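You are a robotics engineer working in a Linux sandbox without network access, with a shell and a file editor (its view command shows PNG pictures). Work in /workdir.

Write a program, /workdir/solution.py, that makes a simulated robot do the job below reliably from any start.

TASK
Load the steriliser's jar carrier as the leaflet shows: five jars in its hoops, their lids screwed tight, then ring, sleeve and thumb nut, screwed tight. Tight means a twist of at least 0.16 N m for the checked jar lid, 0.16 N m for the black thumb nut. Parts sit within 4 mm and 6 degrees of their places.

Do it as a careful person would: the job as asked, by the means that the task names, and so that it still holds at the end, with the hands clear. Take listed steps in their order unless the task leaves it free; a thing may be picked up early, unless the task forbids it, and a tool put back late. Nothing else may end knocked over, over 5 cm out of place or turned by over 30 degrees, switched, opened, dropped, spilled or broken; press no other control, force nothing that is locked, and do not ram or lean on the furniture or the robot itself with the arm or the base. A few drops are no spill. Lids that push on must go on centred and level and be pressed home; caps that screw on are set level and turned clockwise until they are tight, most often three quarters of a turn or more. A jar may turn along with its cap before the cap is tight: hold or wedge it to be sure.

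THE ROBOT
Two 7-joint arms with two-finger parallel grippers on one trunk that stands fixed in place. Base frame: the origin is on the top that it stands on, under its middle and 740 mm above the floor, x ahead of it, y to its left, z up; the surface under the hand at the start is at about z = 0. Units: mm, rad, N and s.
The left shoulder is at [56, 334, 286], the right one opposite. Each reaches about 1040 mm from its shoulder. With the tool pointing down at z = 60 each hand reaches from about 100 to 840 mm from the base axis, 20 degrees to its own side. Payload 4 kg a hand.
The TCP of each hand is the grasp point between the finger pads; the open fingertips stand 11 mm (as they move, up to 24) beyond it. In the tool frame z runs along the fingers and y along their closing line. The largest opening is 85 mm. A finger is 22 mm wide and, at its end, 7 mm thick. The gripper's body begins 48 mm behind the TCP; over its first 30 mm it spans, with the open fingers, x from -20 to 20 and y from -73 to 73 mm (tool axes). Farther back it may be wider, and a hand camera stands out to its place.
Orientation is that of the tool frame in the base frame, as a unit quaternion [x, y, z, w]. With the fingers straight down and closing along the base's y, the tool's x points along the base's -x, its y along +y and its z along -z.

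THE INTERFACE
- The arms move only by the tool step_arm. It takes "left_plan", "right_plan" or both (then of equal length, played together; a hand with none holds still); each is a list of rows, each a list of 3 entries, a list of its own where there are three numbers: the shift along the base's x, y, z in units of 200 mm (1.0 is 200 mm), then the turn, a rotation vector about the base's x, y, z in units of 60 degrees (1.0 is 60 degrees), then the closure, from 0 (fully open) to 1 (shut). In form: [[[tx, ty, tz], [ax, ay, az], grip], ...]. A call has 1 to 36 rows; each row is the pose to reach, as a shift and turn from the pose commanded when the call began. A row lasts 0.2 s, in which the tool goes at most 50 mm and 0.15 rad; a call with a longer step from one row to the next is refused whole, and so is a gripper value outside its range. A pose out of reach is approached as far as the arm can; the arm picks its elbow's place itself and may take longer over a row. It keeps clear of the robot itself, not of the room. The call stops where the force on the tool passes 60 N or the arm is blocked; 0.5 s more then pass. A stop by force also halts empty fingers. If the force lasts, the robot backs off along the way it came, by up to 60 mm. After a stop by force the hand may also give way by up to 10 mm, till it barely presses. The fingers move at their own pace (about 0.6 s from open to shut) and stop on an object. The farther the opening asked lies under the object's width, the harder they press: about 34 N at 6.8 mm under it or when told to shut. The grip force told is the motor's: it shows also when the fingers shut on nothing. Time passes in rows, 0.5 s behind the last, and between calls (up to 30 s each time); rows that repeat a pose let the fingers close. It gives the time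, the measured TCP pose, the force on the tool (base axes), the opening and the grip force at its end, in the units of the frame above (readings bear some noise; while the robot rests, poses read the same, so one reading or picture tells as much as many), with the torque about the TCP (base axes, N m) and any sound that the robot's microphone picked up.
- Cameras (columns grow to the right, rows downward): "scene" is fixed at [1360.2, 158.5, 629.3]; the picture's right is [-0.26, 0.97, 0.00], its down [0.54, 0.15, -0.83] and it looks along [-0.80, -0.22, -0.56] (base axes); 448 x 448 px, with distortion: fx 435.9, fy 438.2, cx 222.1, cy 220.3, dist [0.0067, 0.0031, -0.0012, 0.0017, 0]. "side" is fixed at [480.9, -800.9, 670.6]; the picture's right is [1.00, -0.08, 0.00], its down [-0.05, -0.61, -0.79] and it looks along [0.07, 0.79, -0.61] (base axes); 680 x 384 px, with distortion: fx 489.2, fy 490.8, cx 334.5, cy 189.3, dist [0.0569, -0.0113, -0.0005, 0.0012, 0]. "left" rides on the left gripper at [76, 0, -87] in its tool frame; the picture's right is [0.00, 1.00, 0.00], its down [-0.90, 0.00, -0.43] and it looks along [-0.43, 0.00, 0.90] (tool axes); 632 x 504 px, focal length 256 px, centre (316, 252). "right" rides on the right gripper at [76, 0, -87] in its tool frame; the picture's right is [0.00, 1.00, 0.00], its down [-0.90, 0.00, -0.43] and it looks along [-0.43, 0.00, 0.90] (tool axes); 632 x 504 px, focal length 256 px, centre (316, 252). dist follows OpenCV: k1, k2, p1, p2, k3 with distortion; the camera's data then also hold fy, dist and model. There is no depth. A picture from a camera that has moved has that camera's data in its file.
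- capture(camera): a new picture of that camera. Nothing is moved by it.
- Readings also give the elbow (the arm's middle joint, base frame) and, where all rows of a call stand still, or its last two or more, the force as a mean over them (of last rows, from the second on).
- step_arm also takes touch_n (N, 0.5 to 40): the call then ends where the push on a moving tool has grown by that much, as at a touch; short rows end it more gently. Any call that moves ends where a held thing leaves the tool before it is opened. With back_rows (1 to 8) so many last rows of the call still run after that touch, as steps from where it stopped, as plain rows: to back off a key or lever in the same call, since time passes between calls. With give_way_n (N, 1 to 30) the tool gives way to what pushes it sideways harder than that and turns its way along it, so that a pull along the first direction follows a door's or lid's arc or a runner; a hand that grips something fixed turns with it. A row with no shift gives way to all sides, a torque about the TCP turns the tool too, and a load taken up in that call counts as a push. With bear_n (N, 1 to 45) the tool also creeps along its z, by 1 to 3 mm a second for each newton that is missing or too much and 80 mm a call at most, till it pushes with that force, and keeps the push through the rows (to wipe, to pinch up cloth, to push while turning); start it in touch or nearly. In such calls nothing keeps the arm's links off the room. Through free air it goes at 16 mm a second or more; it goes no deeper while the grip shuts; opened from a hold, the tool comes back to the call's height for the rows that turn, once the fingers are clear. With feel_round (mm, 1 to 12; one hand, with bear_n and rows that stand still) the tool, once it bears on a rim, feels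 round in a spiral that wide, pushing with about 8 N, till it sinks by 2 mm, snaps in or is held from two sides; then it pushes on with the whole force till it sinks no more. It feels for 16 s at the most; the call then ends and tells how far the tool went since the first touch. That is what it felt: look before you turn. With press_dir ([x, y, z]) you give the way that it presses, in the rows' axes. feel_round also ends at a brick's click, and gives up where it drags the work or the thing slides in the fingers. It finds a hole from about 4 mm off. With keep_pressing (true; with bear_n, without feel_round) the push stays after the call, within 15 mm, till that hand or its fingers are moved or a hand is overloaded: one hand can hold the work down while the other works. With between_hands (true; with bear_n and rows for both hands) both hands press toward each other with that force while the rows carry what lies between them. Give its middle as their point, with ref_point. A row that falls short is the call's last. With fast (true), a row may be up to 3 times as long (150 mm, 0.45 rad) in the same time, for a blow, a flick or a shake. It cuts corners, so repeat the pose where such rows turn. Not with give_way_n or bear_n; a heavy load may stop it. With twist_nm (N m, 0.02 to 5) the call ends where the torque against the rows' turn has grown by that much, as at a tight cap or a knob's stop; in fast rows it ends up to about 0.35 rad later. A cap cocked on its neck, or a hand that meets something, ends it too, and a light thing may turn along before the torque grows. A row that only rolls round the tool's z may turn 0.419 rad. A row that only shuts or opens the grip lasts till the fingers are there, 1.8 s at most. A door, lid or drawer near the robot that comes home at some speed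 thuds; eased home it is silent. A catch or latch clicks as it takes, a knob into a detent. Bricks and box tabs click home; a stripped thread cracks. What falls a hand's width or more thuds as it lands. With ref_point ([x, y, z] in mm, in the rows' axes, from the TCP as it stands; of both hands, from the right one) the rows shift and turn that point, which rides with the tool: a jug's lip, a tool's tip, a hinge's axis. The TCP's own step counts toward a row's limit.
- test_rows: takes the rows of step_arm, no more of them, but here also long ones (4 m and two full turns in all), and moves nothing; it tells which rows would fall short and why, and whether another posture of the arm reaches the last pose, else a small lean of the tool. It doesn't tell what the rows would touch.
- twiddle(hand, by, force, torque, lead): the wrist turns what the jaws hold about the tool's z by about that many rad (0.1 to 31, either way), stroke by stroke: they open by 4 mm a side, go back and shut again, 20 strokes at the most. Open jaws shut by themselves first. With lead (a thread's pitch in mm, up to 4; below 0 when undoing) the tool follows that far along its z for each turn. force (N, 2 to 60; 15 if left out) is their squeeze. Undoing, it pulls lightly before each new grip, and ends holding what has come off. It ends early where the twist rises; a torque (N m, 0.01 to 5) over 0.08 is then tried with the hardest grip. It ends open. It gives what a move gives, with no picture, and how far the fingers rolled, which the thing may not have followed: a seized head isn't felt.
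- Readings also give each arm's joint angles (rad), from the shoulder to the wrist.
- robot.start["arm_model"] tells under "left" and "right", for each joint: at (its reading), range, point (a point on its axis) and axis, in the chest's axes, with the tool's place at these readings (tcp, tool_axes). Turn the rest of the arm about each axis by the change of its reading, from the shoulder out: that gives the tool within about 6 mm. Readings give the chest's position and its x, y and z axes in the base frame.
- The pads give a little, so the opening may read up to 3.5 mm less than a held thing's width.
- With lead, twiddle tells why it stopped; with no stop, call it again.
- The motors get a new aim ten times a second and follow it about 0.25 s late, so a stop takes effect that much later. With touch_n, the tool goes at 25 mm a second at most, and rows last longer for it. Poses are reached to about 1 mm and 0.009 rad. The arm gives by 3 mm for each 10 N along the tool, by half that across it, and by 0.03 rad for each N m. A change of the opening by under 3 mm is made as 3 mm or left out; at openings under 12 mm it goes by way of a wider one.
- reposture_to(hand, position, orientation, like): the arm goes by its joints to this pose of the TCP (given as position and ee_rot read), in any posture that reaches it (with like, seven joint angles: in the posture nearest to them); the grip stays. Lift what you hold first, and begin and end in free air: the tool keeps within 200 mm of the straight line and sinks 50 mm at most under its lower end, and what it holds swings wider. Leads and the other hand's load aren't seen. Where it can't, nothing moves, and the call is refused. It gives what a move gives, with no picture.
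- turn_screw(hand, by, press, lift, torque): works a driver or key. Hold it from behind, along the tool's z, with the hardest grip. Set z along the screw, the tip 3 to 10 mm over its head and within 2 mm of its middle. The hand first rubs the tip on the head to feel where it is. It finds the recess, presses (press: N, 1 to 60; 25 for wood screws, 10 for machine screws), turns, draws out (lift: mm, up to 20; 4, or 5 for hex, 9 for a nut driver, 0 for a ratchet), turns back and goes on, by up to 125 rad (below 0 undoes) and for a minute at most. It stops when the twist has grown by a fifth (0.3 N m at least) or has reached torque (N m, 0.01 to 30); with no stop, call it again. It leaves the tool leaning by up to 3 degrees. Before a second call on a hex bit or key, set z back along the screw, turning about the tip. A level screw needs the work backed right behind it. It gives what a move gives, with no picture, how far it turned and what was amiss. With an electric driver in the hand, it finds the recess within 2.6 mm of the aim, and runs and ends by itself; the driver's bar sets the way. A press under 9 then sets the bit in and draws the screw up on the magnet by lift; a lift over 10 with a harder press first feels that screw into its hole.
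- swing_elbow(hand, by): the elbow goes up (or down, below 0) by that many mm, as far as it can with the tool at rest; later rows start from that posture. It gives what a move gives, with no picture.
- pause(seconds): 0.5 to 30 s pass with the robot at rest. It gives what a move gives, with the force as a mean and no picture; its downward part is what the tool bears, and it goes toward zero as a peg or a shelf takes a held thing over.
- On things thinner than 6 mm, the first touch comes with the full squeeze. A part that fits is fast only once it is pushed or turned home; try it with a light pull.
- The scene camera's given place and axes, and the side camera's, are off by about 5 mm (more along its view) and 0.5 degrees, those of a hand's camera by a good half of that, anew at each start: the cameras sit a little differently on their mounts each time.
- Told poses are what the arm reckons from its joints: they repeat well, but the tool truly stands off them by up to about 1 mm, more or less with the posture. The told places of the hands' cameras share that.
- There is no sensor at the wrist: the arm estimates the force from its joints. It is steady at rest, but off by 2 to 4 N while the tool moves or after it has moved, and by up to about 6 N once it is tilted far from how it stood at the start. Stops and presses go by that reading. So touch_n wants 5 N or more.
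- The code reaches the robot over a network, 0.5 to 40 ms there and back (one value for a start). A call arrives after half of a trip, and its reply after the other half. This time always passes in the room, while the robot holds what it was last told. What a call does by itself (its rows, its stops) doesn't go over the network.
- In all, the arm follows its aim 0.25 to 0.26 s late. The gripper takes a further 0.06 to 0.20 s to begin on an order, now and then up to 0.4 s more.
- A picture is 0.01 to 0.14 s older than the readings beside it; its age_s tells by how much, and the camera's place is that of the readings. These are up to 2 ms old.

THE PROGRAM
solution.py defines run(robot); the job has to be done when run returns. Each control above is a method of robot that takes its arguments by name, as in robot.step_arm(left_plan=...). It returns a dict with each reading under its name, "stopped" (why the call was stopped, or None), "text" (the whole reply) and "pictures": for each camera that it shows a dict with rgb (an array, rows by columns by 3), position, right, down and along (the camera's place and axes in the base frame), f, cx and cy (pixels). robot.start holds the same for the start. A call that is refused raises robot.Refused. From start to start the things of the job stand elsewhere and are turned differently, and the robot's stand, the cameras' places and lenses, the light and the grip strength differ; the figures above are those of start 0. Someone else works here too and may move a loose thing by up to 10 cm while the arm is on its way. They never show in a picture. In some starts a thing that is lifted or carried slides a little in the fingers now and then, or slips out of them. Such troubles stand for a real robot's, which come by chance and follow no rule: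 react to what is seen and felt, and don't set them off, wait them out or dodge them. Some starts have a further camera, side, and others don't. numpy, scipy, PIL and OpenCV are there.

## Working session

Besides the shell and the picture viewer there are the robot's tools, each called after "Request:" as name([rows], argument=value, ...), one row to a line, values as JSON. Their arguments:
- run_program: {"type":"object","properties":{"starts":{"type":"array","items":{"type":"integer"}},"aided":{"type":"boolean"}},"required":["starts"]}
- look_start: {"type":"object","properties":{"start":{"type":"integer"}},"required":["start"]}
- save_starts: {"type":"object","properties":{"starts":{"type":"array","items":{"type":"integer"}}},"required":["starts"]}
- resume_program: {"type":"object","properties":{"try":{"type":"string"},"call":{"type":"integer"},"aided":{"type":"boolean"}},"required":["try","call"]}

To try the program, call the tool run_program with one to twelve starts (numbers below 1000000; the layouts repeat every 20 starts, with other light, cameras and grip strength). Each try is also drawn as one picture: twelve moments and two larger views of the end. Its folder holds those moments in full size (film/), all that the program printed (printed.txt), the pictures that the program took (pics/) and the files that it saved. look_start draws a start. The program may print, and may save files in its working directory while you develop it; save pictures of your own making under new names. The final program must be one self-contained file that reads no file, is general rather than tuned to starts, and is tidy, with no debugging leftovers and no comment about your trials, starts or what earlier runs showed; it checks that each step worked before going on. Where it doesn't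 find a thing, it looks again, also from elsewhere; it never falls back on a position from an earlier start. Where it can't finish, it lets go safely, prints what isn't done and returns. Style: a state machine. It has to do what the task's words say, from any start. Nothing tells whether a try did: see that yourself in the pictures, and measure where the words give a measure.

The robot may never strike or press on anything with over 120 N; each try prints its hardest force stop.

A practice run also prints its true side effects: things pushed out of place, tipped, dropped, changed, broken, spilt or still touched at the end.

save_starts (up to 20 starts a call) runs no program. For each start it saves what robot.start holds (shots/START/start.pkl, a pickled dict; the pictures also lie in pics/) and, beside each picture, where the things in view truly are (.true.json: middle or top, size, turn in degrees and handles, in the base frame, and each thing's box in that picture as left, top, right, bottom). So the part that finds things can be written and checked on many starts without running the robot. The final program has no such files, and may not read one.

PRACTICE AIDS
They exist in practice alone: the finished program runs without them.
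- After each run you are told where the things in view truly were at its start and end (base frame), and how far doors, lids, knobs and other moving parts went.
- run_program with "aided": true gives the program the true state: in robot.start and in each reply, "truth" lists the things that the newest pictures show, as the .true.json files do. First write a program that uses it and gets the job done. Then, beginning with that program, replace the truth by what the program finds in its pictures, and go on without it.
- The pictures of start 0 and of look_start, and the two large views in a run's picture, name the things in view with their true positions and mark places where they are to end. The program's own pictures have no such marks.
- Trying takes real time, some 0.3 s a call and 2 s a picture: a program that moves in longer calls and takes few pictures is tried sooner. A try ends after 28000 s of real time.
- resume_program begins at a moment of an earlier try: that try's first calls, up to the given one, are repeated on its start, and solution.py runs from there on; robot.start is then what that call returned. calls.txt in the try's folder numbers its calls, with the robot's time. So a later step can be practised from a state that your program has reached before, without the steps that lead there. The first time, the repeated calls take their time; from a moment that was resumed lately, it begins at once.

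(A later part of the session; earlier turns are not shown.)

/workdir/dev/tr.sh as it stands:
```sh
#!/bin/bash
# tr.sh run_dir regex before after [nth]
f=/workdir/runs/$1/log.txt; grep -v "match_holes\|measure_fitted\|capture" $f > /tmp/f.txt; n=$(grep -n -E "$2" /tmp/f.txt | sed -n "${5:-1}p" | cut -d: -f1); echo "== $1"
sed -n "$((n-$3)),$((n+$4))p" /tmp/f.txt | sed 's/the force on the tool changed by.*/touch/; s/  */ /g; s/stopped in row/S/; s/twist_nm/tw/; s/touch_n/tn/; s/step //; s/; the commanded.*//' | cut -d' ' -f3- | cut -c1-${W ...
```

```bash
cd /workdir; cat src/d_find.py
```

```text
# ---------------------------------------------------------------- the round parts, known by their outlines

NEAR, FAR, SIDE = range(3)
FINE, MEDIUM, COARSE = 0.7, 1.4, None


class Outline:
    """The edges of a round part.

    Each is given as (NEAR or FAR arc, or SIDE lines; height above the foot, or its span; radius; the end from
    which alone it shows, or 0; how light, redness and yellowness typically step outwards; how plain it is).
    """

    def __init__(self, look, density):
        rows, (size, height) = [], SIZES[look.split()[-1]]
        for arc, z, radius, end, *weights in EDGES[look]:
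            low, high = z if arc == SIDE else (z, z)
            count = max(int((high - low if arc == SIDE else 3.2 * radius) * density / size), 4)
            for t in (np.arange(count) + 0.5) / count:
                level = low + (high - low) * t - height / 2
                if arc == SIDE:
                    rows += [(level, radius, 0, way, 0, 0, way * (high - low) / count, end, *weights)
                             for way in (-1, 1)]
                elif arc == NEAR:
                    rows += [(level, radius, 0, 2 * t - 1, 0, 2 / count, 0, end, *weights)]
                else:
                    rows += [(level, radius, 2 * np.pi * t, 1 - 2 * t, 2 * np.pi / count, -2 / count, 0, end, *weights)]
        self.table = np.array(rows, np.float32).T
        self.weights = self.table[8:]

    def pieces(self, view, centres, axes):
        """Points and tangents in the camera's axes, for many poses at once."""
        level, radius, angle, by_limb, sweep, sweep_by_limb, rise, end = self.table[:8]
        place, frame = view.camera()
        centres, axes = ((centres - place) @ frame).astype(np.float32), (axes @ frame).astype(np.float32)
        above = -(centres * axes).sum(1, keepdims=True)
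        facing = -centres - above * axes + np.float32(1e-3)
        away = np.linalg.norm(facing, axis=1, keepdims=True)
        facing /= away
        centres, axes, facing, beside = (a.T[..., None] for a in (centres, axes, facing, np.cross(axes, facing)))
        limb = np.arccos(np.minimum(radius / away, 1))
        angle = angle + by_limb * limb
        cos, sin = radius * np.cos(angle), radius * np.sin(angle)
        tangents = (cos * beside - sin * facing) * (sweep + sweep_by_limb * limb) + rise * axes * (limb > 0)
        return centres + level * axes + cos * facing + sin * beside, tangents * ((above - level) * end >= 0)


EDGES = {
    "jar": [(NEAR, 66, 23.5, 0, 1.1, -.8, -.9, .6), (FAR, 66, 23.5, 1, 1.1, -1.1, -1.1, .8),
            (FAR, 66, 20.4, 1, -.5, .6, .7, .3), (FAR, 51.5, 23.5, 1, .8, -.4, -.3, .4),
            (NEAR, 44.2, 24.6, 0, 1.2, -1, -.4, .7), (NEAR, 3.5, 24.5, 0, -.4, .7, .4, .3),
            (NEAR, 2.5, 27, 0, 1, -.8, -.8, .8), (SIDE, (3, 51), 27.2, 0, .2, -.4, -.5, .5)],
    "lying jar": [(NEAR, 66, 23.4, 0, -.1, .4, .6, .4), (FAR, 66, 23.5, 1, .6, -.6, -.7, .7),
                  (NEAR, 52, 23.5, 0, -.5, .4, .4, .3), (NEAR, 44.2, 24.4, 0, .8, -.7, -.5, .5),
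                  (NEAR, 4.5, 22.7, 0, .7, -.2, -.3, .4), (FAR, 4.5, 23, -1, .6, -.9, -.6, .4),
                  (NEAR, 1.5, 26.3, 0, .4, -.5, -.5, .3), (SIDE, (3, 51), 27.2, 0, .2, -.3, -.5, .7),
                  (SIDE, (6, 44), 24.7, 0, 0, .6, -.1, .3), (SIDE, (57, 66), 23.3, 0, -.7, .4, 0, .4)],
    "lid": [(NEAR, 10.4, 25.9, 1, 1.2, -1, -.5, .7), (FAR, 10.4, 25.9, 1, 1, -.4, -1.1, .6),
            (NEAR, .7, 26.2, 0, -.5, 1, -.6, .6), (SIDE, (0, 10.5), 26.5, 0, 0, .6, -.7, .3)],
    "sleeve": [(NEAR, 39.5, 4.4, 1, -1.2, .7, -.1, .8), (FAR, 39.5, 4.4, 1, -1.1, .7, 0, .7),
               (NEAR, 40, 10, 0, 1, -.8, -.7, .7), (FAR, 40, 10.1, 1, .9, -.5, -.2, .7),
               (NEAR, 0, 9.7, 0, -.4, .7, .6, .5), (SIDE, (0, 40), 9.8, 0, -.1, .4, .4, .5)],
    "lying sleeve": [(NEAR, 40, 10, 0, -.9, .6, 0, .6), (FAR, 40, 10, 1, -.4, .5, .3, .3),
                     (NEAR, 0, 10, 0, .9, -.6, 0, .6), (FAR, 0, 10, -1, .4, -.5, -.3, .3),
                     (SIDE, (0, 40), 9.8, 0, .8, -.1, .3, .5)],
    "nut": [(NEAR, 17.2, 3.9, 1, -1.2, -.4, -.5, .8), (FAR, 17.2, 3.9, 1, -1.2, -.2, -.4, .7),
            (NEAR, 16.5, 15.2, 0, .3, -.7, -.7, .3), (FAR, 16, 15.2, 1, -.7, -.7, -.8, .6),
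            (NEAR, 1.5, 15, 0, -.6, -.3, -.4, .3), (SIDE, (0, 17), 15.3, 0, -.7, -.5, -.6, .5)],
    "ring": [(NEAR, 22.3, 4, 1, -1.2, .3, .2, .8), (FAR, 22.3, 4, 1, -1.2, .3, .2, .8),
             (NEAR, 22, 11, 1, 1, -.6, -.5, .6), (FAR, 22, 11.3, 1, .8, -.8, -.8, .5),
             (NEAR, 3.3, 57.4, 1, -1.1, 1, 1, .7), (FAR, 3.3, 57.4, 1, -1, 1, 1, .7),
             (NEAR, 3.3, 74.2, 1, 1.1, -1.1, -1.1, .9), (FAR, 3.3, 74.2, 1, 1.1, -1.1, -1.1, .8)]}
OUTLINES = {(look, fine): Outline(look, 8 if fine else 2.2) for look in EDGES for fine in (False, True)}


def agreement(look, sights, centres, axes, scale=FINE):
    """How well the pictures show a part's edges for each pose: about one where it is, zero elsewhere."""
    outline = OUTLINES[look, scale == FINE]
    total, usual = np.zeros(len(centres)), np.full(len(centres), 30.0)
    for view, seen in sights:
        pixels = view.project(centres)
        near = np.flatnonzero((np.abs(pixels / view.middle - 1) < 1.15).all(1))
        if len(near):
            found, length = view.along_edges(*outline.pieces(view, centres[near], axes[near]), scale, seen)
            total[near] += sum((edge * length) @ weight for edge, weight in zip(found, outline.weights))
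            usual[near] += length @ (outline.weights ** 2).sum(0)
    return total / usual


def freedom(shifts=(), turns=()):
    """The ways in which a pose may vary, each as long as it is likely to."""
    return np.array([np.r_[shift, 0, 0, 0] for shift in shifts] + [np.r_[0, 0, 0, turn] for turn in turns])


def fit(thing, sights, ways, scale=FINE, rounds=12, count=120):
    """The pose near the thing's that agrees best with the pictures, and how well."""
    def poses(tries):
        change = tries @ ways
        return thing.centre + change[:, :3], Rotation.from_rotvec(change[:, 3:]).apply(thing.axis)

    def score(tries):
        return agreement(thing.look, sights, *poses(tries), scale) - 0.002 * (tries ** 2).sum(1)

    best, value = climb(score, np.zeros(len(ways)), np.ones(len(ways)), rounds, count)
    centres, axes = poses(best[None])
    return Thing(thing.kind, centres[0], axes[0], thing.spin), value


def refit(thing, sights, ways):
    """Fits to blurred edges first and then to sharp ones."""
    rounds = 4 + len(ways)
    return fit(fit(thing, sights, ways, MEDIUM, rounds, 80)[0], sights, 0.45 * ways, FINE, rounds, 80)


def in_sight(view, thing, others):
    """Where the picture shows neither the gripper nor anything that stands in front of the thing."""
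    lens = view.camera()[0]
    return view.beside([other for other in others if other is not thing
                        and norm(other.top - lens) < norm(thing.top - lens)])


# ---------------------------------------------------------------- straight edges: board, leaflet, spokes

def stitches(corners, weights, spacing):
    """Points and tangents along the lines from corner to corner, and how the edge there looks."""
    rows = []
    for a, b in zip(np.array(corners, float), np.array(corners[1:], float)):
        count = int(norm(b - a) / spacing) + 1
        rows += [np.r_[a + (b - a) * (k + 0.5) / count, (b - a) / count, weights] for k in range(count)]
    return np.array(rows, np.float32).T


BOARD_EDGES = stitches([(*(BOARD_HALF - 1) * signs, BOARD_TOP) for signs in
                        ((-1, -1), (1, -1), (1, 1), (-1, 1), (-1, -1))], (-.3, -.1, -.55, .55), 22)
LEAFLET_EDGES = stitches([(-210, 38, 265), (-210, -95, 3), (210, -95, 3), (210, 38, 265)], (1, -1.1, -1.1, .8), 18)
SPOKE_EDGES = np.hstack([stitches([rot(k * FIFTH * UP) @ (x, 3.6 * side, 0) for x in (17, 54)[::-side]],
                                  (1, -1, -1, .7), 6) for k in range(5) for side in (-1, 1)])


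def line_agreement(edges, sights, places, yaws, scale):
    """How well the pictures show these edges for each place and turn about the vertical."""
    turns = Rotation.from_rotvec(np.outer(yaws, UP)).as_matrix()
    total, usual = 0, 100
    for view, seen in sights:
        lens, frame = view.camera()
        local = (frame.T @ turns).astype(np.float32)
        points = local @ edges[:3] + ((places - lens) @ frame).astype(np.float32)[..., None]
        found, length = view.along_edges(*(a.transpose(1, 0, 2) for a in (points, local @ edges[3:6])), scale, seen)
        total = total + sum((edge * length) @ weight for edge, weight in zip(found, edges[6:]))
        usual = usual + length @ (edges[6:] ** 2).sum(0)
    return total / np.sqrt(usual) / np.sqrt(len(sights))


def search_flat(edges, views, centre, yaws, alongs, acrosses):
    """The board or the leaflet: first the line it stands along, then its place on that line."""
    sights = [(view, view.clear) for view in views]

    def score(tries, scale=MEDIUM):
        at = complex(*centre[:2]) + (tries[:, 0] + 1j * tries[:, 1]) * np.exp(1j * tries[:, 2])
        return line_agreement(edges, sights, np.column_stack([at.real, at.imag, 0 * at.real]), tries[:, 2], scale)

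    def better(start):
        tries = start + np.outer(alongs, (1, 0, 0))
        rough, _ = climb(score, tries[score(tries).argmax()], (8, 4, 0.02), 6, 64)
        return climb(lambda tries: score(tries, FINE), rough, (2, 1.5, 0.005), 6, 64)

    tries = np.stack(np.meshgrid([0.0], acrosses, yaws), -1).reshape(-1, 3)
    (along, side, yaw), value = max(map(better, peaks(tries * (1, 1, 300), score(tries), 20, 5) / (1, 1, 300)),
                                    key=lambda result: result[1])
    return Flat(*(centre + rot(yaw * UP) @ (along, side, 0))[:2], yaw), value


def peaks(places, values, apart, count):
    """The best places, each at some distance from the better ones."""
    kept, values = [], values.copy()
    while len(kept) < count and values.max() > -np.inf:
        kept.append(places[values.argmax()])
        values[np.linalg.norm(places[:, :3] - kept[-1][:3], axis=1) < apart] = -np.inf
    return np.array(kept)


def find_furniture(world, views):
    """Finds the board under the carrier and the leaflet behind it."""
    board, sure = search_flat(BOARD_EDGES, views, world.carrier.centre, np.arange(0, np.pi, 0.015),
                              np.arange(-250, 251, 5.0), np.arange(-90, 91, 5.0))
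    if heading(board.yaw + np.pi / 2) @ board.centre > 0:
        board.yaw -= np.pi
    leaflet, surer = search_flat(LEAFLET_EDGES, views, board.to_base((0, 330, 0)),
                                 board.yaw + np.arange(-0.5, 0.5, 0.018), np.arange(-300, 301, 5.0),
                                 np.arange(-100, 140, 4.0))
    if sure < 6.5 or surer < 11.5:
        raise Trouble("the board or the leaflet could not be made out")
    world.board, world.leaflet, world.pegs = board, leaflet, [board.to_base((320, 10, 0))]


def spokes_turn(ring, sights):
    """The ring's turn about the vertical."""
    yaws = np.arange(0, FIFTH, 0.01)
    places = np.tile(ring.foot + UP * RING_THICKNESS, (len(yaws), 1))
    return float(yaws[line_agreement(SPOKE_EDGES, sights, places, yaws, FINE).argmax()])


# ---------------------------------------------------------------- looking for parts

AXES = np.eye(3)


def astride(world, kind, places):
    """Centres and axes of a flat part that leans from the table on the board's edge."""
    radius, height = SIZES[kind]
    local = world.board.to_local(places)[:, :2]
    beyond = np.abs(local) - BOARD_HALF
    out = np.maximum(beyond, 0) + 1e-3 * (beyond == beyond.max(1, keepdims=True))
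    away = np.linalg.norm(out, axis=1)
    out = np.pad(np.sign(local) * out / away[:, None], ((0, 0), (0, 1))) @ rot(world.board.yaw * UP).T
    tilt = np.full(len(places), 0.4)
    for _ in range(4):
        tilt = np.arctan2(BOARD_TOP, away - height / 2 * np.sin(tilt) + radius * np.cos(tilt))
    sin, cos = np.sin(tilt)[:, None], np.cos(tilt)[:, None]
    return places * (1, 1, 0) + UP * (radius * sin + height / 2 * cos), UP * cos + out * sin


def lying_poses(kind, feet, slope, sweep):
    """Centres and axes of a long part that lies over these places, with its top end raised by slope."""
    radius, height = SIZES[kind]
    axes = np.array([math.cos(slope) * heading(a) + math.sin(slope) * UP for a in np.arange(0, sweep, np.pi / 9)])
    centres = feet + UP * (radius * math.cos(slope) + height / 2 * math.sin(abs(slope)))
    return np.repeat(centres, len(axes), axis=0), np.tile(axes, (len(feet), 1))


def resting_poses(world, look, places):
    """Centres and axes that a part may have at these places, on the table, on the board or on the board's edge."""
    kind = look.split()[-1]
    radius, height = SIZES[kind]
    inside = -box_distance(world.board.to_local(places)[:, :2], BOARD_HALF)
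    floor = places + np.outer(inside > 0, UP * BOARD_TOP)
    edge = places[(inside < 2) & (inside > -max(radius, height / 2))]
    if look == kind:
        poses = [(floor + UP * height / 2, np.tile(UP, (len(places), 1)))]
    else:
        poses = [lying_poses(kind, floor, 0, 2 * np.pi if kind == "jar" else np.pi)]
    if kind in ("lid", "nut"):
        poses.append(astride(world, kind, edge))
    poses += [lying_poses(kind, edge, slope, 2 * np.pi)
              for slope in {"sleeve": [0.45], "lying jar": [0.26, -0.26]}.get(look, [])]
    return tuple(np.vstack(column) for column in zip(*poses))


def at_rest(world, thing, sights):
    """The best fit among the poses near the thing's in which it would plainly rest, and how well it fits."""
    inside, results = world.within_board(thing.centre), []
    for floor in {BOARD_TOP * (inside > margin) for margin in (-4, 4)}:
        if thing.lying:
            lying = Thing(thing.kind, at_height(thing.centre, floor + thing.radius), at_height(thing.axis, 0))
            results.append(refit(lying, sights, freedom(AXES[:2] * 1.5, [UP * 0.03])))
        else:
            level = Thing(thing.kind, at_height(thing.centre, floor + thing.height / 2))
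            results.append(refit(level, sights, freedom(AXES[:2] * 2.5)))
    if thing.kind == "lid" and -thing.radius < inside < 3:
        def poses(tries):
            return astride(world, thing.kind, np.pad(tries, ((0, 0), (0, 1))))

        best, value = climb(lambda tries: agreement(thing.look, sights, *poses(tries)), thing.centre[:2], (2, 2), 7, 64)
        results.append((Thing(thing.kind, *(column[0] for column in poses(best[None]))), value))
    return max(results, key=lambda result: result[1])


def on_its_collar(world, nut, sights):
    """The best fit near a leaning nut's pose in which its collar touches the ground, and how well it fits."""
    floor = world.floor(nut.foot + COLLAR_RADIUS * unit(at_height(nut.axis, 0)))

    def poses(tries):
        axes = Rotation.from_rotvec(tries[:, 2:] @ across(nut.axis)).apply(nut.axis)
        z = floor + COLLAR_RADIUS * np.hypot(*axes[:, :2].T) + nut.height / 2 * axes[:, 2]
        return np.column_stack([tries[:, :2], z]), axes

    best, value = climb(lambda tries: agreement("nut", sights, *poses(tries)), (*nut.centre[:2], 0, 0),
                        (2, 2, 0.1, 0.1), 10, 80)
    return Thing("nut", *(column[0] for column in poses(best[None]))), value


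def sights_of(thing, views, others):
    """The nearest views that show the thing, each with what of it is not hidden."""
    views = sorted((view for view in views if view.shows(thing.centre)),
                   key=lambda view: norm(view.camera()[0] - thing.centre))
    return [(view, in_sight(view, thing, others)) for view in views[:5]]


def plain_in(view, thing, others):
    """Whether one picture by itself shows the thing."""
    return fit(thing, [(view, in_sight(view, thing, others))], freedom(AXES * 0.5), FINE, 4, 40)[1] > 0.45


def settle(world, thing, views, others):
    """Fits a loose part to the views, and tells how well it fits; it leans only where that shows clearly."""
    sights = sights_of(thing, views, others)
    if not sights:
        return thing, 0.0
    give = 0.07 if thing.kind in ("lid", "nut") or thing.leaning else 0.02
    if thing.lying:
        ways = freedom(AXES * vec(3, 3, 1), [UP * 0.12, across(thing.axis)[0] * give])
    else:
        ways = freedom(AXES * vec(2.5, 2.5, 1.5), AXES[:2] * give)
    thing, _ = fit(thing, sights, ways, COARSE, 7, 80)
    thing, value = refit(thing, sights, freedom(AXES * 1.3, np.array(across(thing.axis)) * 1.3 * give))
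    if thing.kind == "nut":
        thing, value = on_its_collar(world, thing, sights)
    resting, resting_value = at_rest(world, thing, sights)
    size = max(thing.radius, thing.height / 2)
    on_edge = -size - 3 < world.within_board(thing.centre) < 5
    propped = any(gap(thing.centre, centre) < size + radius + 2 for centre, radius in footprints(world, others))
    share = 0.96 if on_edge and thing.leaning and thing.kind != "lid" else 0.76 if on_edge or propped else 0.6
    if resting_value > share * value:
        thing, value = resting, resting_value
    if thing.kind == "ring":
        thing.spin = spokes_turn(thing, sights)
    return thing, value


def footprints(world, things):
    """Middle and radius of the carrier and of these things."""
    return [(world.carrier.centre, PLATE_RADIUS)] + [(thing.centre, thing.radius) for thing in things]


def candidates(world, look, views, count, others, places):
    """Fits of parts that look like this at the likeliest of the places, each with how well it fits."""
    kind = look.split()[-1]
    centres, axes = resting_poses(world, look, places)
    sights = [(view, view.clear) for view in views]
    values = np.concatenate([agreement(look, sights, centres[i:i + 4000], axes[i:i + 4000], COARSE)
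                             for i in range(0, len(centres), 4000)])
    guesses = [Thing(kind, pose[:3], pose[3:])
               for pose in peaks(np.hstack([centres, axes]), values, 0.8 * SIZES[kind][0] + 6, count)]
    if look == "lying jar":
        guesses += [Thing(kind, guess.centre + shift * guess.axis, -guess.axis) for guess in guesses
                    for shift in (-6, 6)]
    return [settle(world, guess, views, others) for guess in guesses]


def free_places(world, kind, step, others, around, reach):
    """A grid of places on and beside the board, or round a place, that nothing else takes up."""
    half = (540, 290) if around is None else (reach, reach)
    places = np.stack(np.meshgrid(*(np.arange(-h, h, step) for h in half), [0.0]), -1).reshape(-1, 3)
    places = world.board.to_base(places + (0, 20, 0)) if around is None else places + at_height(around, 0)
    free = (world.leaflet_distance(places + UP * 10) > 0) & (places[:, 0] > 40)
    for centre, radius in footprints(world, others):
        free &= np.linalg.norm(places[:, :2] - centre[:2], axis=1) > radius + 0.5 * min(SIZES[kind])
    return places[free]


def search_parts(world, kind, views, count, others, around=None, reach=0):
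    """Up to count loose parts of a kind, the surest first."""
    fits, kept = [], []
    least = {False: 0.52, True: 0.66 if around is None else 0.58}
    for look, coarser in (kind, 1.0), ("lying " + kind, 1.4):
        places = free_places(world, kind, coarser * (3 if SIZES[kind][0] < 20 else 4), others, around, reach)
        if look in EDGES and len(places) and sum(margin > 0.3 for _, margin in fits) < count:
            found = candidates(world, look, views, count + (3 if around is None else 1), others, places)
            fits = [(thing, value - least[thing.lying]) for thing, value in found] + fits
    for thing, margin in sorted(fits, key=lambda result: -result[1]):
        if margin > 0 and all(gap(thing.centre, other.centre) > 1.3 * other.radius for other in kept):
            kept.append(thing)
    return kept[:count]


def measure_fitted(world, thing, views):
    """Fits a part that sits in the carrier to the views, and tells how well it fits."""
    sights = sights_of(thing, views, [other for other in world.fitted()
                                      if other.kind != "ring" and gap(other.centre, thing.centre) > 12])
    if not sights:
        return thing, 0.0
    level = Thing(thing.kind, thing.centre, UP, thing.spin)
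    found, value = refit(level, sights, freedom(AXES * vec(1.6, 1.6, 1.2)))
    if thing.kind == "ring":
        found.spin = spokes_turn(found, sights)
    return found, value


def skin(held):
    """Points on a held thing's top and on the side that faces the lens, from its middle, in the tool frame."""
    points = []
    for centre, axis, radius, half in held.cylinders():
        points += [circle(centre + half * axis, axis, r, int(4 * r))
                   for r in np.arange(radius + 1, max(radius - 17, 2), -1.3)]
        rim = circle(0, axis, radius, int(4 * radius))
        rim = rim[rim @ (LENS - centre) > 1.3 * radius ** 2]
        points += [centre + z * axis + rim for z in np.arange(-half - 1, half, 1.6)]
    return np.vstack(points) - held.centre


def measure_held(held, before, now):
    """A thing between the pads, by a picture from when it was gripped and a new one, and how surely it is seen.

    It counts as slid only where that shows clearly. Glass changes with what is behind it, so its outline counts too.
    """
    points, pivot, (p, R) = skin(held), vec(0, 0.02, 0), now.tool_pose()

    def looks(view, tries, scale):
        turns = Rotation.from_rotvec(tries[:, 3:] * pivot).as_matrix()
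        u, v = np.moveaxis(view.on_tool(held.centre + tries[:, None, :3] + points @ turns.transpose(0, 2, 1)), -1, 0)
        return np.dstack([sample(maps, u, v) for maps in view.edges(scale)]) * sample(view.clear, u, v)[..., None]

    def score(tries, scale=FINE):
        a, b = looks(before, np.zeros((1, 4)), scale), looks(now, tries, scale)
        likeness = (a * b).sum((1, 2)) / np.sqrt((a * a).sum() * (b * b).sum((1, 2)) + 1e-6)
        if held.kind == "jar":
            centres, axes = held.centre + tries[:, :3], Rotation.from_rotvec(tries[:, 3:] * pivot).apply(held.axis)
            likeness += 0.4 * agreement("jar", [(now, now.clear)], p + centres @ R.T, axes @ R.T, scale)
        return likeness - 0.003 * np.abs(tries[:, 3])

    tries = [(x, 0, z, 0) for x in np.arange(-21, 22, 1.5) for z in np.arange(-12, 15, 1.5)]
    tries = np.array(tries + [(x, 0, z, turn) for x in (-3, -1.5, 0, 1.5, 3) for z in (-3, -1.5, 0, 1.5, 3)
                              for turn in (-12, -9, -6, -3, 3, 6, 9, 12)])
    starts = peaks(tries[:, [0, 2, 3]], score(tries, MEDIUM), 4, 3)
    best, value = max((climb(score, (x, 0, z, turn), (1, 0.4, 1, 1.5), 8, 48) for x, z, turn in starts),
                      key=lambda result: result[1])
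    unmoved = float(score(np.zeros((1, 4)))[0])
    if value < unmoved + 0.08:
        return held, unmoved
    turn = rot(best[3] * pivot)
    return held.moved(turn, held.centre - turn @ held.centre + best[:3]), value


# ---------------------------------------------------------------- keeping the picture of the table up to date

def uppermost(world):
    return world.of("ring", True) or [world.in_slot("lid", jar.slot) or jar for jar in world.of("jar", True)]


def carriers_under_parts(world, views, hiding):
    """The likeliest places of a carrier whose plate is mostly hidden, by the uppermost parts in it."""
    parts, old, sights = uppermost(world), world.carrier, [(view, view.beside(hiding)) for view in views]
    offsets, maps = np.arange(-208, 209, 4.0), {}
    places = old.centre + np.stack(np.meshgrid(offsets, offsets, [0.0]), -1).reshape(-1, 3)
    for kind, z in {part.kind: part.centre[2] for part in parts}.items():
        values = agreement(kind, sights, places + UP * z, np.tile(UP, (len(places), 1)), COARSE)
        maps[kind] = values.reshape(len(offsets), -1).astype(np.float32)
    tries = np.stack(np.meshgrid(*[np.arange(-140, 141, 2.0)] * 2, np.arange(-0.6, 0.61, 0.05)), -1).reshape(-1, 3)
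    values = -0.05 * np.abs(tries[:, 2])
    for part in parts:
        at = tries[:, :1] + 1j * tries[:, 1:2] + np.exp(1j * tries[:, 2:]) * complex(*(part.centre - old.centre)[:2])
        values += sample(maps[part.kind], (at.real - offsets[0]) / 4, (at.imag - offsets[0]) / 4)[:, 0]
    for x, y, turn in peaks(tries, values, 20, 2):
        if parts[0].kind == "ring":
            found = measure_fitted(world, Thing("ring", parts[0].centre + (x, y, 0)), views)[0]
            yield Flat(*found.centre[:2], found.spin - world.ring_turn(parts[0]))
        else:
            yield Flat(old.centre[0] + x, old.centre[1] + y, old.yaw + turn)


def hole_matches(world, views, hiding=()):
    """The carrier as each view shows it near where it is believed to be, and how surely."""
    matches = [match_holes(view, world.carrier, 6, 0.06, world.fitted() + list(hiding))[:2] for view in views]
    return [flat for flat, _ in matches], vec(*(sureness for _, sureness in matches))


def carrier_shows(world, views, hiding=()):
    """Whether the carrier is seen where it is believed to be, by its holes or by the uppermost parts in it."""
    by_holes = hole_matches(world, views, hiding)[1].max()
    if by_holes > 11:
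        return True
    fits = [(part, *measure_fitted(world, part, views)) for part in uppermost(world)]
    values = [value * (gap(found.centre, part.centre) < 6) for part, found, value in fits if value]
    return bool(values) and np.mean(values) > (0.2 if by_holes > 8.5 else 0.28)


def locate_carrier(world, views, hiding=()):
    """Finds the carrier anywhere on the table."""
    believed, guesses, tried = world.carrier, [], []
    if not world.of("ring", True):
        for carrier, _ in sorted((guess for view in views for guess in carriers_in(view, vec(480, -30, 0), 320)),
                                 key=lambda guess: -guess[1]):
            if len(guesses) < 4 and all(gap(carrier.centre, other.centre) > 5 for other in guesses):
                guesses.append(carrier)
    if uppermost(world):
        guesses += [believed, *carriers_under_parts(world, views, hiding)]
    for carrier in guesses:
        world.move_carrier(carrier)
        sureness = (hole_matches(world, views, hiding)[1] ** 2).sum()
        tried.append((carrier, sureness * carrier_shows(world, views, hiding)))
        world.move_carrier(believed or carrier)
    carrier, sureness = max(tried, key=lambda result: result[1])
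    if not sureness:
        world.carrier = believed
        raise Trouble("the carrier is not found")
    world.move_carrier(carrier)


def track_carrier(world, views, hiding=()):
    """Measures the carrier where it is believed to be."""
    if not carrier_shows(world, views, hiding):
        raise Trouble("the carrier is no longer where it was")
    flats, sureness = hole_matches(world, views, hiding)
    places, weights = [(*flat.centre[:2], flat.yaw) for flat in flats], list(np.maximum(sureness - 4.5, 0))
    for ring in world.of("ring", True):
        places.append((*measure_fitted(world, ring, views)[0].centre[:2], world.carrier.yaw))
        weights.append(8)
    if sum(weights) > 1:
        world.move_carrier(Flat(*np.average(places, 0, weights)))


def note(world, kind, slot, found):
    """Notes what was found in a slot, or with None that it is empty."""
    thing = world.in_slot(kind, slot)
    if thing is not None and found is not None:
        thing.adopt(found)
    elif thing is not None:
        world.things.remove(thing)
    elif found is not None:
        found.slot = slot
        world.things.append(found)


def read_carrier(world, views):
    """Measures the parts in the carrier, and notes any that has got into its slot or out of it unawares."""
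    for slot in range(0 if world.of("ring", True) else COUNTS["jar"]):
        (jar, as_jar), (lid, as_lid) = (measure_fitted(world, world.in_slot(kind, slot) or world.seat(kind, slot),
                                                       views) for kind in ("jar", "lid"))
        as_lid *= gap(lid.centre, world.hoop(slot)) < 7
        if as_lid > max(0.42 if world.in_slot("lid", slot) else 0.55, as_jar + 0.1):
            lid.centre[2] = np.clip(lid.foot[2], SCREWED_DOWN["lid"], SEATS["lid"]) + lid.height / 2
            note(world, "lid", slot, lid)
            note(world, "jar", slot, Thing("jar", at_height(lid.centre, SEATS["jar"] + jar.height / 2)))
        elif as_jar > max(0.45, as_lid + 0.1) or 0 < as_jar < 0.2 and as_lid < 0.3:
            note(world, "lid", slot, None)
            note(world, "jar", slot, jar if as_jar > 0.45 else None)
    for kind, below in ("ring", "lid"), ("sleeve", "ring"), ("nut", "sleeve"):
        thing = world.in_slot(kind, 0)
        if not world.free_slots(below) and (thing is None and not world.of(kind) or kind == "ring" and thing):
            found, value = measure_fitted(world, thing or world.seat(kind, 0), views)
            if value > 0.27 and gap(found.centre, world.carrier.centre) < 3.5:
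                note(world, kind, 0, found)


def find_parts(world, views):
    """Finds the parts that are not yet in the carrier."""
    known = world.fitted()
    for kind in "ring", "jar", "lid", "nut", "sleeve":
        if world.free_slots(kind):
            known += search_parts(world, kind, views, len(world.free_slots(kind)), known)
    world.things = known
```

```bash
cd /workdir; cat src/c_view.py; cat dev/log.py
```

```text
# ---------------------------------------------------------------- pictures

def blur(image, sigma):
    return cv2.GaussianBlur(image, (0, 0), sigma)


def sample(image, u, v):
    """The image's values at two-dimensional arrays of columns and rows; zero outside."""
    u, v = np.asarray(u, np.float32), np.asarray(v, np.float32)
    return np.concatenate([cv2.remap(image, u[i:i + 30000], v[i:i + 30000], cv2.INTER_LINEAR)
                           for i in range(0, len(u), 30000)])


class View:
    """A picture of a hand's camera; mount is that camera's offset from its told place."""

    def __init__(self, picture, mount, opening):
        self.rgb, self.mount, self.opening = np.asarray(picture["rgb"], np.float32), mount, opening
        self.told = np.array(picture["position"], float), Rotation.from_matrix(
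            np.array([picture[axis] for axis in ("right", "down", "along")]).T).as_matrix()
        self.focal, self.middle = float(picture["f"]), (float(picture["cx"]) - 0.5, float(picture["cy"]) - 0.5)
        self.edge_maps = {}
        self.clear = self.beside_fingers()

    def camera(self, mount=None):
        mount = self.mount if mount is None else mount
        return self.told[0] + self.told[1] @ mount[:3], self.told[1] @ rot(mount[3:])

    def tool_pose(self):
        R = self.told[1] @ LENS_AXES.T
        return self.told[0] - R @ LENS, R

    def pixels(self, local):
        return local[..., :2] / np.maximum(local[..., 2:], 5) * self.focal + self.middle

    def project(self, points, mount=None):
        place, axes = self.camera(mount)
        return self.pixels((points - place) @ axes)

    def shows(self, point):
        return sample(self.clear, *self.project(point)[:, None, None])[0, 0] > 0.5

    def on_tool(self, points):
        """The pixels of points that are given in the tool frame."""
        return self.pixels(((points - LENS) @ LENS_AXES - self.mount[:3]) @ rot(self.mount[3:]))

    def fill(self, image, pixels, value):
        cv2.fillConvexPoly(image, cv2.convexHull(np.clip(pixels, -4000, 4000).round().astype(np.int32)), value)

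    def beside_fingers(self):
        """One where the picture shows something else than the gripper."""
        clear = np.ones(self.rgb.shape[:2], np.float32)
        y, tip = self.opening / 2, fingertip(self.opening)
        pad = [(x, y + out, tip - back) for x in (-11.5, 11.5) for out, back in ((0, 0), (8, 0), (0, 40), (15, 38))]
        link = [(x, *yz) for x in (-20, 20) for yz in ((y + 2, tip - 40), (y + 16, tip - 38), (y + 34, tip - 52),
                                                       (4, -80), (72, -80))]
        for part in pad, link:
            for mirror in vec(1, 1, 1), vec(1, -1, 1):
                self.fill(clear, self.on_tool(part * mirror), 0)
        clear[int(0.84 * len(clear)):] = 0
        return cv2.erode(clear, np.ones((5, 5)), borderValue=0)

    def beside(self, things):
        """One where the picture shows neither the gripper nor one of these things."""
        seen, (lens, axes) = self.clear.copy(), self.camera()
        for thing in things:
            centre, axis, radius, half = thing.cylinders()[0]
            rims = np.vstack([circle(centre + end * half * axis, axis, radius + 1, 16) for end in (-1, 1)])
            if ((rims - lens) @ axes[:, 2]).min() > 20:
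                self.fill(seen, self.project(rims), 0)
        return seen

    def edges(self, scale):
        """Slopes of light, redness and yellowness, and the run of edges, relative to the contrast round about."""
        scale = scale or (1.4 if self.told[0][2] > 295 else 2.8)
        if scale not in self.edge_maps:
            red, green, blue = np.moveaxis(blur(self.rgb, scale), -1, 0)
            light = (red + green + blue) / 3
            slopes = [np.gradient(layer)[::-1] for layer in (light, (red - green) / (light + 25),
                                                             (green - blue) / (light + 25))]
            slopes[0] = [slope / (light + 25) for slope in slopes[0]]
            maps, faint = [], (0.012 / scale) ** 2
            for x, y in slopes:
                contrast = np.sqrt(blur(x * x + y * y, 2.5 * scale) + faint)
                maps += [x / contrast, y / contrast]
            x, y = np.moveaxis(slopes, 1, 0)
            contrast = blur((x * x + y * y).sum(0), 2.5 * scale) + 3 * faint
            maps += [(x * x - y * y).sum(0) / contrast / 2, (x * y).sum(0) / contrast]
            self.edge_maps[scale] = np.dstack(maps[:4]), np.dstack(maps[4:])
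        return self.edge_maps[scale]

    def along_edges(self, points, tangents, scale, seen):
        """The four kinds of edge across short pieces of line (camera axes first), and their length in sight."""
        depth = np.maximum(points[2], 20)
        x, y = points[0] / depth, points[1] / depth
        nx, ny = tangents[1] - y * tangents[2], x * tangents[2] - tangents[0]
        length = np.sqrt(nx * nx + ny * ny) + 1e-6
        nx, ny = nx / length, ny / length
        u, v = x * self.focal + self.middle[0], y * self.focal + self.middle[1]
        a, b = (sample(maps, u, v) for maps in self.edges(scale))
        found = (a[..., 0] * nx + a[..., 1] * ny, a[..., 2] * nx + a[..., 3] * ny, b[..., 0] * nx + b[..., 1] * ny,
                 b[..., 2] * (nx * nx - ny * ny) + b[..., 3] * 2 * nx * ny)
        return found, sample(seen, u, v) * length * self.focal / depth * (points[2] > 20)

    def from_above(self, centre, half, step, hiding):
        """Brightness and validity of the picture, laid out on a level square."""
        offsets = np.arange(-half, half + step / 2, step)
        places = centre + np.stack(np.meshgrid(offsets, offsets, [0.0]), -1)[:, :, 0]
        u, v = np.moveaxis(self.project(places), -1, 0)
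        return sample(self.rgb, u, v).mean(-1), sample(self.beside(hiding), u, v)


def climb(score, start, spread, rounds=14, count=160, seed=0):
    """Finds the highest score near start by sampling ever more closely round the best tries."""
    random, best, spread = np.random.default_rng(seed), np.array(start, float), np.array(spread, float)
    middle, shape = best, np.diag(spread)
    for _ in range(rounds):
        tries = np.vstack([best, middle, middle + random.normal(size=(count, len(best))) @ shape])
        values = score(tries)
        elite = tries[np.argsort(-values)[:count // 8]]
        best, middle = elite[0], elite.mean(0)
        covariance = 0.8 * np.cov(elite.T) + 0.2 * shape.T @ shape + np.diag((0.004 * spread) ** 2)
        shape = np.linalg.cholesky(covariance).T
    return best, float(values.max())


# ---------------------------------------------------------------- the carrier, known by the holes in its plate

HOLES = np.array([(22 + 13.5 * k) * heading((j + k % 2 / 2) * FIFTH / (2 + k)) + UP * PLATE_TOP
                  for k in range(6) for j in range(10 + 5 * k)])


def dark_spots(view, centre, half, step, hiding=()):
    """How much each place at the plate's level looks like one of its holes, and whether it is in sight."""
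    grey, seen = view.from_above(at_height(centre, PLATE_TOP), half, step, hiding)
    grey = np.log(grey + 12)
    spots = blur(grey, 4.5 / step) - blur(grey, 1.6 / step)
    seen = (blur(seen, 3 / step) > 0.9).astype(np.float32)
    return spots * seen / np.sqrt(blur(spots ** 2 * seen, 8 / step) + 0.03 ** 2), seen


def hole_places(tries):
    """The holes, as complex numbers, for tries of x, y and yaw."""
    return (tries[:, :1] + 1j * tries[:, 1:2]) + np.exp(1j * tries[:, 2:]) * (HOLES[:, 0] + 1j * HOLES[:, 1])


def match_holes(view, guess, reach, turn, hiding=()):
    """The carrier near a guess in one view, how surely it is there, and the pixels of the holes seen."""
    half = PLATE_RADIUS + reach + 15
    spots, seen = dark_spots(view, guess.centre, half, 1.0, hiding)

    def score(tries):
        at = hole_places(tries) + half * (1 + 1j)
        return sample(spots, at.real, at.imag).sum(1) / np.sqrt(sample(seen, at.real, at.imag).sum(1) + 10)

    shifts = np.arange(-reach, reach + 0.1, 2.0)
    tries = np.stack(np.meshgrid(shifts, shifts, guess.yaw + np.arange(-turn, turn, 0.03)), -1).reshape(-1, 3)
    best, sureness = climb(score, tries[score(tries).argmax()], (1, 1, 0.015), 7, 64)
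    at = hole_places(best[None])[0] + half * (1 + 1j)
    window = (np.arange(-3, 4) + 1j * np.arange(-3, 4)[:, None]).ravel()
    window = window[np.abs(window) < 3.5]
    for _ in range(4):
        weight = np.maximum(sample(spots, (at[:, None] + window).real, (at[:, None] + window).imag), 0) ** 2
        at = at + weight @ window / (weight.sum(1) + 1e-6)
    found = np.flatnonzero(weight.max(1) > 2.5)
    places = np.column_stack([at.real - half, at.imag - half, np.full(len(at), PLATE_TOP)]) + guess.centre
    return Flat(*(guess.centre[:2] + best[:2]), best[2]), sureness, (found, view.project(places[found]))


def carriers_in(view, centre, half):
    """The likeliest places of the carrier in a wide square."""
    offsets = np.hypot(*np.meshgrid(*[np.arange(-104, 105, 2.0)] * 2))
    rings = np.cos(2 * np.pi * (offsets - 22) / 13.5) * (np.abs(offsets - 55.75) < 40.5)
    fit = cv2.filter2D(dark_spots(view, centre, half, 2.0)[0], -1, rings, borderType=cv2.BORDER_CONSTANT)
    for _ in range(3):
        row, column = np.unravel_index(fit.argmax(), fit.shape)
        cv2.circle(fit, (int(column), int(row)), 4, 0, -1)
        yield match_holes(view, Flat(centre[0] + 2 * column - half, centre[1] + 2 * row - half, 0), 4, FIFTH / 2)[:2]


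def calibrate(views, carrier):
    """Corrects the mount of one hand's camera by its views of the carrier; gives the carrier as it sees it."""
    matches = [(view, *match_holes(view, carrier, 18, 0.05)) for view in views]
    matches = [(view, *holes) for view, _, sureness, holes in matches if sureness > 9]
    if len(matches) < 2:
        raise Trouble("the carrier's holes could not be made out")

    def misses(x):
        holes, slack = Flat(*x[6:9]).to_base(HOLES), x[9:].reshape(-1, 3)
        errors = [(view.project(holes[found] + off, x[:6]) - pixels).ravel()
                  for (view, found, pixels), off in zip(matches, slack)]
        errors = np.r_[np.concatenate(errors) / 0.4, slack.ravel() / 0.2]
        return np.r_[errors / (1 + errors ** 2 / 2) ** 0.25, x[:3] / vec(1.6, 1.6, 3.4), x[3:6] / 0.004]

    x = least_squares(misses, np.r_[views[0].mount, carrier.centre[:2], carrier.yaw, np.zeros(3 * len(matches))],
                      x_scale="jac", max_nfev=40).x
    views[0].mount[:] = x[:6]
    for view in views:
        view.clear = view.beside_fingers()
    return Flat(*x[6:9])

import time as _time, os as _os, json as _json, pickle as _pickle, traceback as _tb
np.set_printoptions(precision=2,suppress=True,linewidth=250)
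_T0=_time.time(); _TRUTH=[]; _REC=[]; _JOB=[]
KN={'small rillettes jar':'jar','checked jar lid':'lid','clamping ring':'ring','wooden sleeve':'sleeve','black thumb nut':'nut','jar carrier':'carrier','leaflet':'leaflet','jar board':'board'}
Thing.__repr__=lambda self:"%s at (%.1f, %.1f, %.1f), tilted %.0f deg" % (self.kind, *self.centre, math.degrees(self.tilt))
Flat.__repr__=lambda self:"(%.1f, %.1f), turned %.1f deg" % (*self.centre[:2], math.degrees(self.yaw))
def LOG(*a):
    with open('log.txt','a') as f: print('%5.0f'%(_time.time()-_T0),*a,file=f)
def _f(v): return '['+' '.join('%.1f'%x for x in v)+']'
def _th(t): return dict(kind=t.kind,centre=t.centre.tolist(),axis=t.axis.tolist(),spin=t.spin,slot=t.slot,tight=t.tight,screwed=t.screwed)
def _state():
    j=_JOB[0]; w=j.world; fl=lambda f:None if f is None else (*f.centre[:2].tolist(),f.yaw)
    return dict(things=[_th(t) for t in w.things],carrier=fl(w.carrier),board=fl(w.board),leaflet=fl(w.leaflet),mounts={h.side:h.mount.tolist() for h in j.rig.hands},hand=j.hand.side,
        load=None if j.hand.load not in w.things else w.things.index(j.hand.load),carried=None if j.hand.load is None else _th(j.hand.carried),held=None if j.hand.load is None else _th(j.hand.held),pose=j.hand.pose[0].tolist(),state=getattr(j,'_now',''))
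_call=Rig.call
def _logged(self,name,**kw):
    try: r=_call(self,name,**kw)
    except Trouble as e:
        LOG('   REFUSED',name,e); raise
    n=getattr(self.robot,'_n',0)
    h=kw.get('hand') or ('left' if 'left_plan' in kw else 'right' if 'right_plan' in kw else _JOB[0].hand.side if name=='pause' else None)
    if h:
        R=Rotation.from_quat(r[h+'_ee_rot']).as_matrix(); H=self.hands[h=='right']
        ex=[l.split('; the commanded')[0][:120] for l in r['text'].split('\n') if not l.startswith(('left_','right_','time','chest')) and 'allow' not in l]
        lr=H.link_room(H.joints[None],H.other.joints)[0]
        LOG('   #%d'%n,name[:4],h[0],'t%.0f'%r['time'],_f(r[h+'_position']),'yaw %.0f tilt %.1f'%(np.degrees(bearing(-R[:,0])),np.degrees(angle_between(R[:,2],-UP))),'Fz',r[h+'_wrist_force'][2],'Tz',r[h+'_torque'][2],'w',r[h+'_gripper_width'],r[h+'_gripper_force'],
            ' '.join('%s=%s'%(k,v) for k,v in kw.items() if k not in ('hand','position','like','orientation','left_plan','right_plan')),'LINKROOM %.0f'%lr if lr<3 and getattr(_JOB[0],'_now','') not in('hold_jar','tighten_lid') else '','DQ %.2f'%np.abs(H.joints-kw['like']).max() if 'like' in kw and np.abs(H.joints-kw['like']).max()>.12 else '',
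            'TW %.2f %.2f'%(H.twist_about(_JOB[0].thing.centre),H.other.twist_about(_JOB[0].thing.centre)) if getattr(_JOB[0],'_now','')=='tighten_lid' else '','Fxy %s'%_f(r[h+'_wrist_force'][:2]) if norm(r[h+'_wrist_force'][:2])>7 else '',*ex)
    else:
        _TRUTH[:]=[dict(t,k=KN[t['name']]) for t in r.get('truth',[]) if t['name'] in KN]; H=self.hands[kw['camera']=='right']
        _REC.append(dict(_state(),n=n,cam=kw['camera'],truth=list(_TRUTH),opening=H.opening,R=H.pose[1].tolist())); _json.dump(_REC,open('rec.json','w'),default=float)
        LOG('   #%d'%n,'capture',len(_REC)-1)
    return r
Rig.call=_logged
def _err(t,kind=None):
    c=[o for o in _TRUTH if o['k']==(kind or t.kind)]
    if not c: return ''
    o=min(c,key=lambda o:norm(vec(*o['centre'])-t.centre)); e=t.centre-vec(*o['centre'][:2],np.mean(o['foot_top_z']))
    return 'err%s tilt%d'%(_f(e),o['tilt'])+(' spin%.1f'%((np.degrees(t.spin)-o['yaw']-90+36)%72-36) if kind or t.kind=='ring' else '')
def _wrap(name,show):
    f=globals()[name]
    def g(*a,**k):
        r=f(*a,**k)
        try: s=show(r,*a)
        except Exception as e: s='logerr %r'%e
        if s: LOG(' ',name,s)
        return r
    globals()[name]=g
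_wrap('search_parts',lambda r,w,kind,*a:' | '.join('%s v%.2f %s'%(t,getattr(t,'value',0),_err(t) if len(a)>3 else '') for t in r) or 'no '+kind)
def _mh(r,t,*a):
    p,R=_JOB[0].hand.pose; c=r[0].moved(R,p); return '%s v%.2f d%s %s'%(c,r[1],_f(r[0].centre-t.centre),_err(c))
_wrap('measure_held',_mh)
_wrap('measure_fitted',lambda r,w,t,*a:'%s%s z%.1f v%.2f d%s %s'%(t.kind,t.slot,r[0].foot[2],r[1],_f(r[0].centre-t.centre),_err(r[0])))
_wrap('match_holes',lambda r,v,g,reach,*a:reach==6 and 's%.1f d%s %.1f %s'%(r[1],_f((r[0].centre-g.centre)[:2]),np.degrees(r[0].yaw-g.yaw),_err(Thing('nut',at_height(r[0].centre,91.5),UP,r[0].yaw),'carrier')))
def _state_wrap(name):
    f=getattr(Job,name)
    def g(self):
        self._now=name; x=''
        if name=='fetch': t=self.transfer; x='%s %s -> %s slot %s lean %.0f'%(t.hand.side,t.thing,t.goal,t.goal.slot,np.degrees(angle_between(t.pose[1][:,2],-t.thing.axis)))
        if name=='tighten_lid': c=self.clamp; x='holder %s rise %.0f lean %.0f sweep %.0f'%(c.holder.side,np.degrees(c.rise),np.degrees(angle_between(c.axes[1][:,2],-UP)),np.degrees(c.sweep))
        LOG('STATE',name,x)
        if name=='choose': _pickle.dump(_state(),open('state_%d.pkl'%getattr(self.rig.robot,'_n',0),'wb'))
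        try: return f(self)
        except Exception as e: LOG('TROUBLE',name,e,'' if isinstance(e,Trouble) else 'CRASH '+_tb.format_exc()); raise
    g.__name__=name; setattr(Job,name,g)
for _n in 'survey inspect choose fetch carry set_down insert screw_lid back_off hold_jar shift_carrier tighten_lid turn_ring screw_nut recover leave'.split(): _state_wrap(_n)
_isd=Job.is_down
def _is_down(self,thing,opening,allowed):
    r=_isd(self,thing,opening,allowed); LOG('  is_down',thing.kind,r); return r
Job.is_down=_is_down
def run(robot):
    j=Job(robot); _JOB.append(j)
    if 'RESUME' in globals(): RESUME(j)
    try: j.run()
    except Exception: LOG('CRASH',_tb.format_exc()); print('CRASH',_tb.format_exc()[-200:])
    finally: LOG('END troubles',j.troubles)
```

```bash
cd /workdir; grep -n "TROUBLE" runs/035_start204/log.txt | cut -c1-200; W=170 dev/tr.sh 035_start204 "TROUBLE insert" 22 22 1
```

```text
75:   91 TROUBLE survey the carrier is no longer where it was 
467:  442 TROUBLE insert the lid has shifted in the fingers 
944:  745 TROUBLE fetch the lid is no longer where it was 
1405: 1023 TROUBLE insert the lid is not seen in the fingers 
== 035_start204
#168 r t356 [414.5 -95.9 127.9] yaw 135 tilt 0.1 Fz 0.4 Tz -0.12 w 65.1 0.1 tw=2 
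STATE inspect 
#169 repo r t357 [414.3 -95.6 215.5] yaw 135 tilt 0.1 Fz -0.4 Tz -0.11 w 65.1 0.1 
#170 repo r t359 [369.3 -60.5 215.6] yaw 160 tilt 0.2 Fz -1.2 Tz 0.17 w 65.1 0.2 
#172 r t360 [397.3 18.3 214.8] yaw 160 tilt 0.3 Fz -0.9 Tz -0.03 w 65.1 0.1 
STATE choose 
STATE fetch right lid at (555.1, -158.2, 17.2), tilted 0 deg -> lid at (348.3, -57.8, 85.5), tilted 0 deg slot 3 lean 0
#174 r t362 [397.3 17.8 214.8] yaw 160 tilt 0.2 Fz -1.0 Tz -0.04 w 65.1 0.0 tw=2 
#175 repo r t363 [397.7 18.7 260.2] yaw 160 tilt 0.2 Fz -0.1 Tz 0.02 w 65.1 0.0 
#176 repo r t366 [442.1 -113.4 197.6] yaw 118 tilt 15.9 Fz -0.7 Tz 0.07 w 65.1 0.1 
#177 repo r t368 [509.6 -158.0 260.0] yaw 90 tilt 0.1 Fz -2.5 Tz -0.16 w 65.1 0.1 
#178 repo r t370 [509.7 -158.5 144.0] yaw 90 tilt 0.2 Fz 1.1 Tz 0.07 w 65.1 0.0 
search_parts lid at (555.1, -158.5, 17.2), tilted 0 deg v0.00 err[0.1 0.5 -0.2] tilt0
#180 r t371 [554.8 -158.8 89.1] yaw 90 tilt 0.3 Fz 1.9 Tz 0.02 w 65.1 0.0 
search_parts lid at (555.2, -158.3, 17.2), tilted 0 deg v0.00 err[0.2 0.7 -0.2] tilt0
#182 r t372 [555.6 -158.8 60.2] yaw 90 tilt 0.2 Fz 0.3 Tz 0.05 w 65.1 0.1 
#183 r t373 [554.8 -157.8 34.3] yaw 90 tilt 0.2 Fz 1.0 Tz 0.18 w 65.1 0.1 tn=10 
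#184 r t375 [554.8 -157.8 34.3] yaw 90 tilt 0.2 Fz 0.9 Tz 0.18 w 51.4 22.1 tw=2 
STATE carry 
#186 r t379 [348.1 -57.3 121.8] yaw 60 tilt 0.2 Fz -0.4 Tz 0.0 w 50.7 19.7 
STATE insert 
measure_held lid at (348.0, -56.7, 97.9), tilted 0 deg v0.69 d[-1.0 0.4 6.9] err[-1.0 1.3 -1.6] tilt4
TROUBLE insert the lid has shifted in the fingers 
STATE recover 
#188 r t380 [322.1 -101.5 138.1] yaw 60 tilt 0.4 Fz 0.2 Tz -0.08 w 41.4 0.0 S 4 (right hand): the held thing left the tool
STATE survey 
#189 repo r t382 [368.6 -83.3 240.8] yaw 80 tilt 0.1 Fz 1.7 Tz -0.16 w 44.8 0.1 
#191 r t383 [284.6 -69.2 240.2] yaw 80 tilt 0.3 Fz 0.1 Tz -0.02 w 44.8 0.0 
#193 repo r t389 [473.1 -360.1 320.2] yaw 158 tilt 8.0 Fz -1.5 Tz -0.09 w 44.8 0.1 
#195 repo r t397 [610.7 -234.2 319.8] yaw 20 tilt 9.9 Fz 0.5 Tz -0.06 w 44.8 0.0 
#197 repo r t400 [457.1 -40.4 319.9] yaw 104 tilt 0.2 Fz -0.1 Tz 0.04 w 44.8 0.1 
#199 repo r t404 [299.7 -499.7 410.2] yaw 34 tilt 0.2 Fz 0.0 Tz 0.03 w 44.8 0.0 
#200 repo l t410 [439.5 223.2 320.2] yaw 172 tilt 8.0 Fz 1.2 Tz -0.08 w 85.1 0.0 
#202 repo l t419 [622.6 210.8 319.9] yaw -11 tilt 11.8 Fz 0.4 Tz 0.06 w 85.1 0.1 
#204 repo l t434 [568.5 30.9 320.6] yaw -74 tilt 0.1 Fz 0.7 Tz 0.01 w 85.1 0.0 
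#206 repo l t440 [452.6 -47.8 215.2] yaw -80 tilt 0.3 Fz -0.1 Tz -0.04 w 85.1 0.1 
#208 l t441 [369.1 -62.2 215.0] yaw -80 tilt 0.3 Fz -0.1 Tz 0.0 w 85.1 0.0 
search_parts ring at (633.4, 110.0, 23.0), tilted 0 deg v0.00 
search_parts lid at (681.7, -65.2, 17.2), tilted 0 deg v0.00 | lid at (615.4, -98.4, 17.2), tilted 0 deg v0.00 | lid at (752.9, 9.3, 17.2), tilted 0 deg v0.00 | lid at (6
search_parts nut at (793.6, 96.7, 20.5), tilted 0 deg v0.00 
search_parts sleeve at (779.2, 207.1, 20.0), tilted 0 deg v0.00 
STATE choose 
#210 repo l t452 [463.9 272.8 327.7] yaw -57 tilt 0.3 Fz 0.1 Tz -0.14 w 85.1 0.0 
#211 repo l t455 [300.0 500.2 410.1] yaw -35 tilt 0.1 Fz -1.0 Tz -0.09 w 85.1 0.0 
STATE inspect 
```

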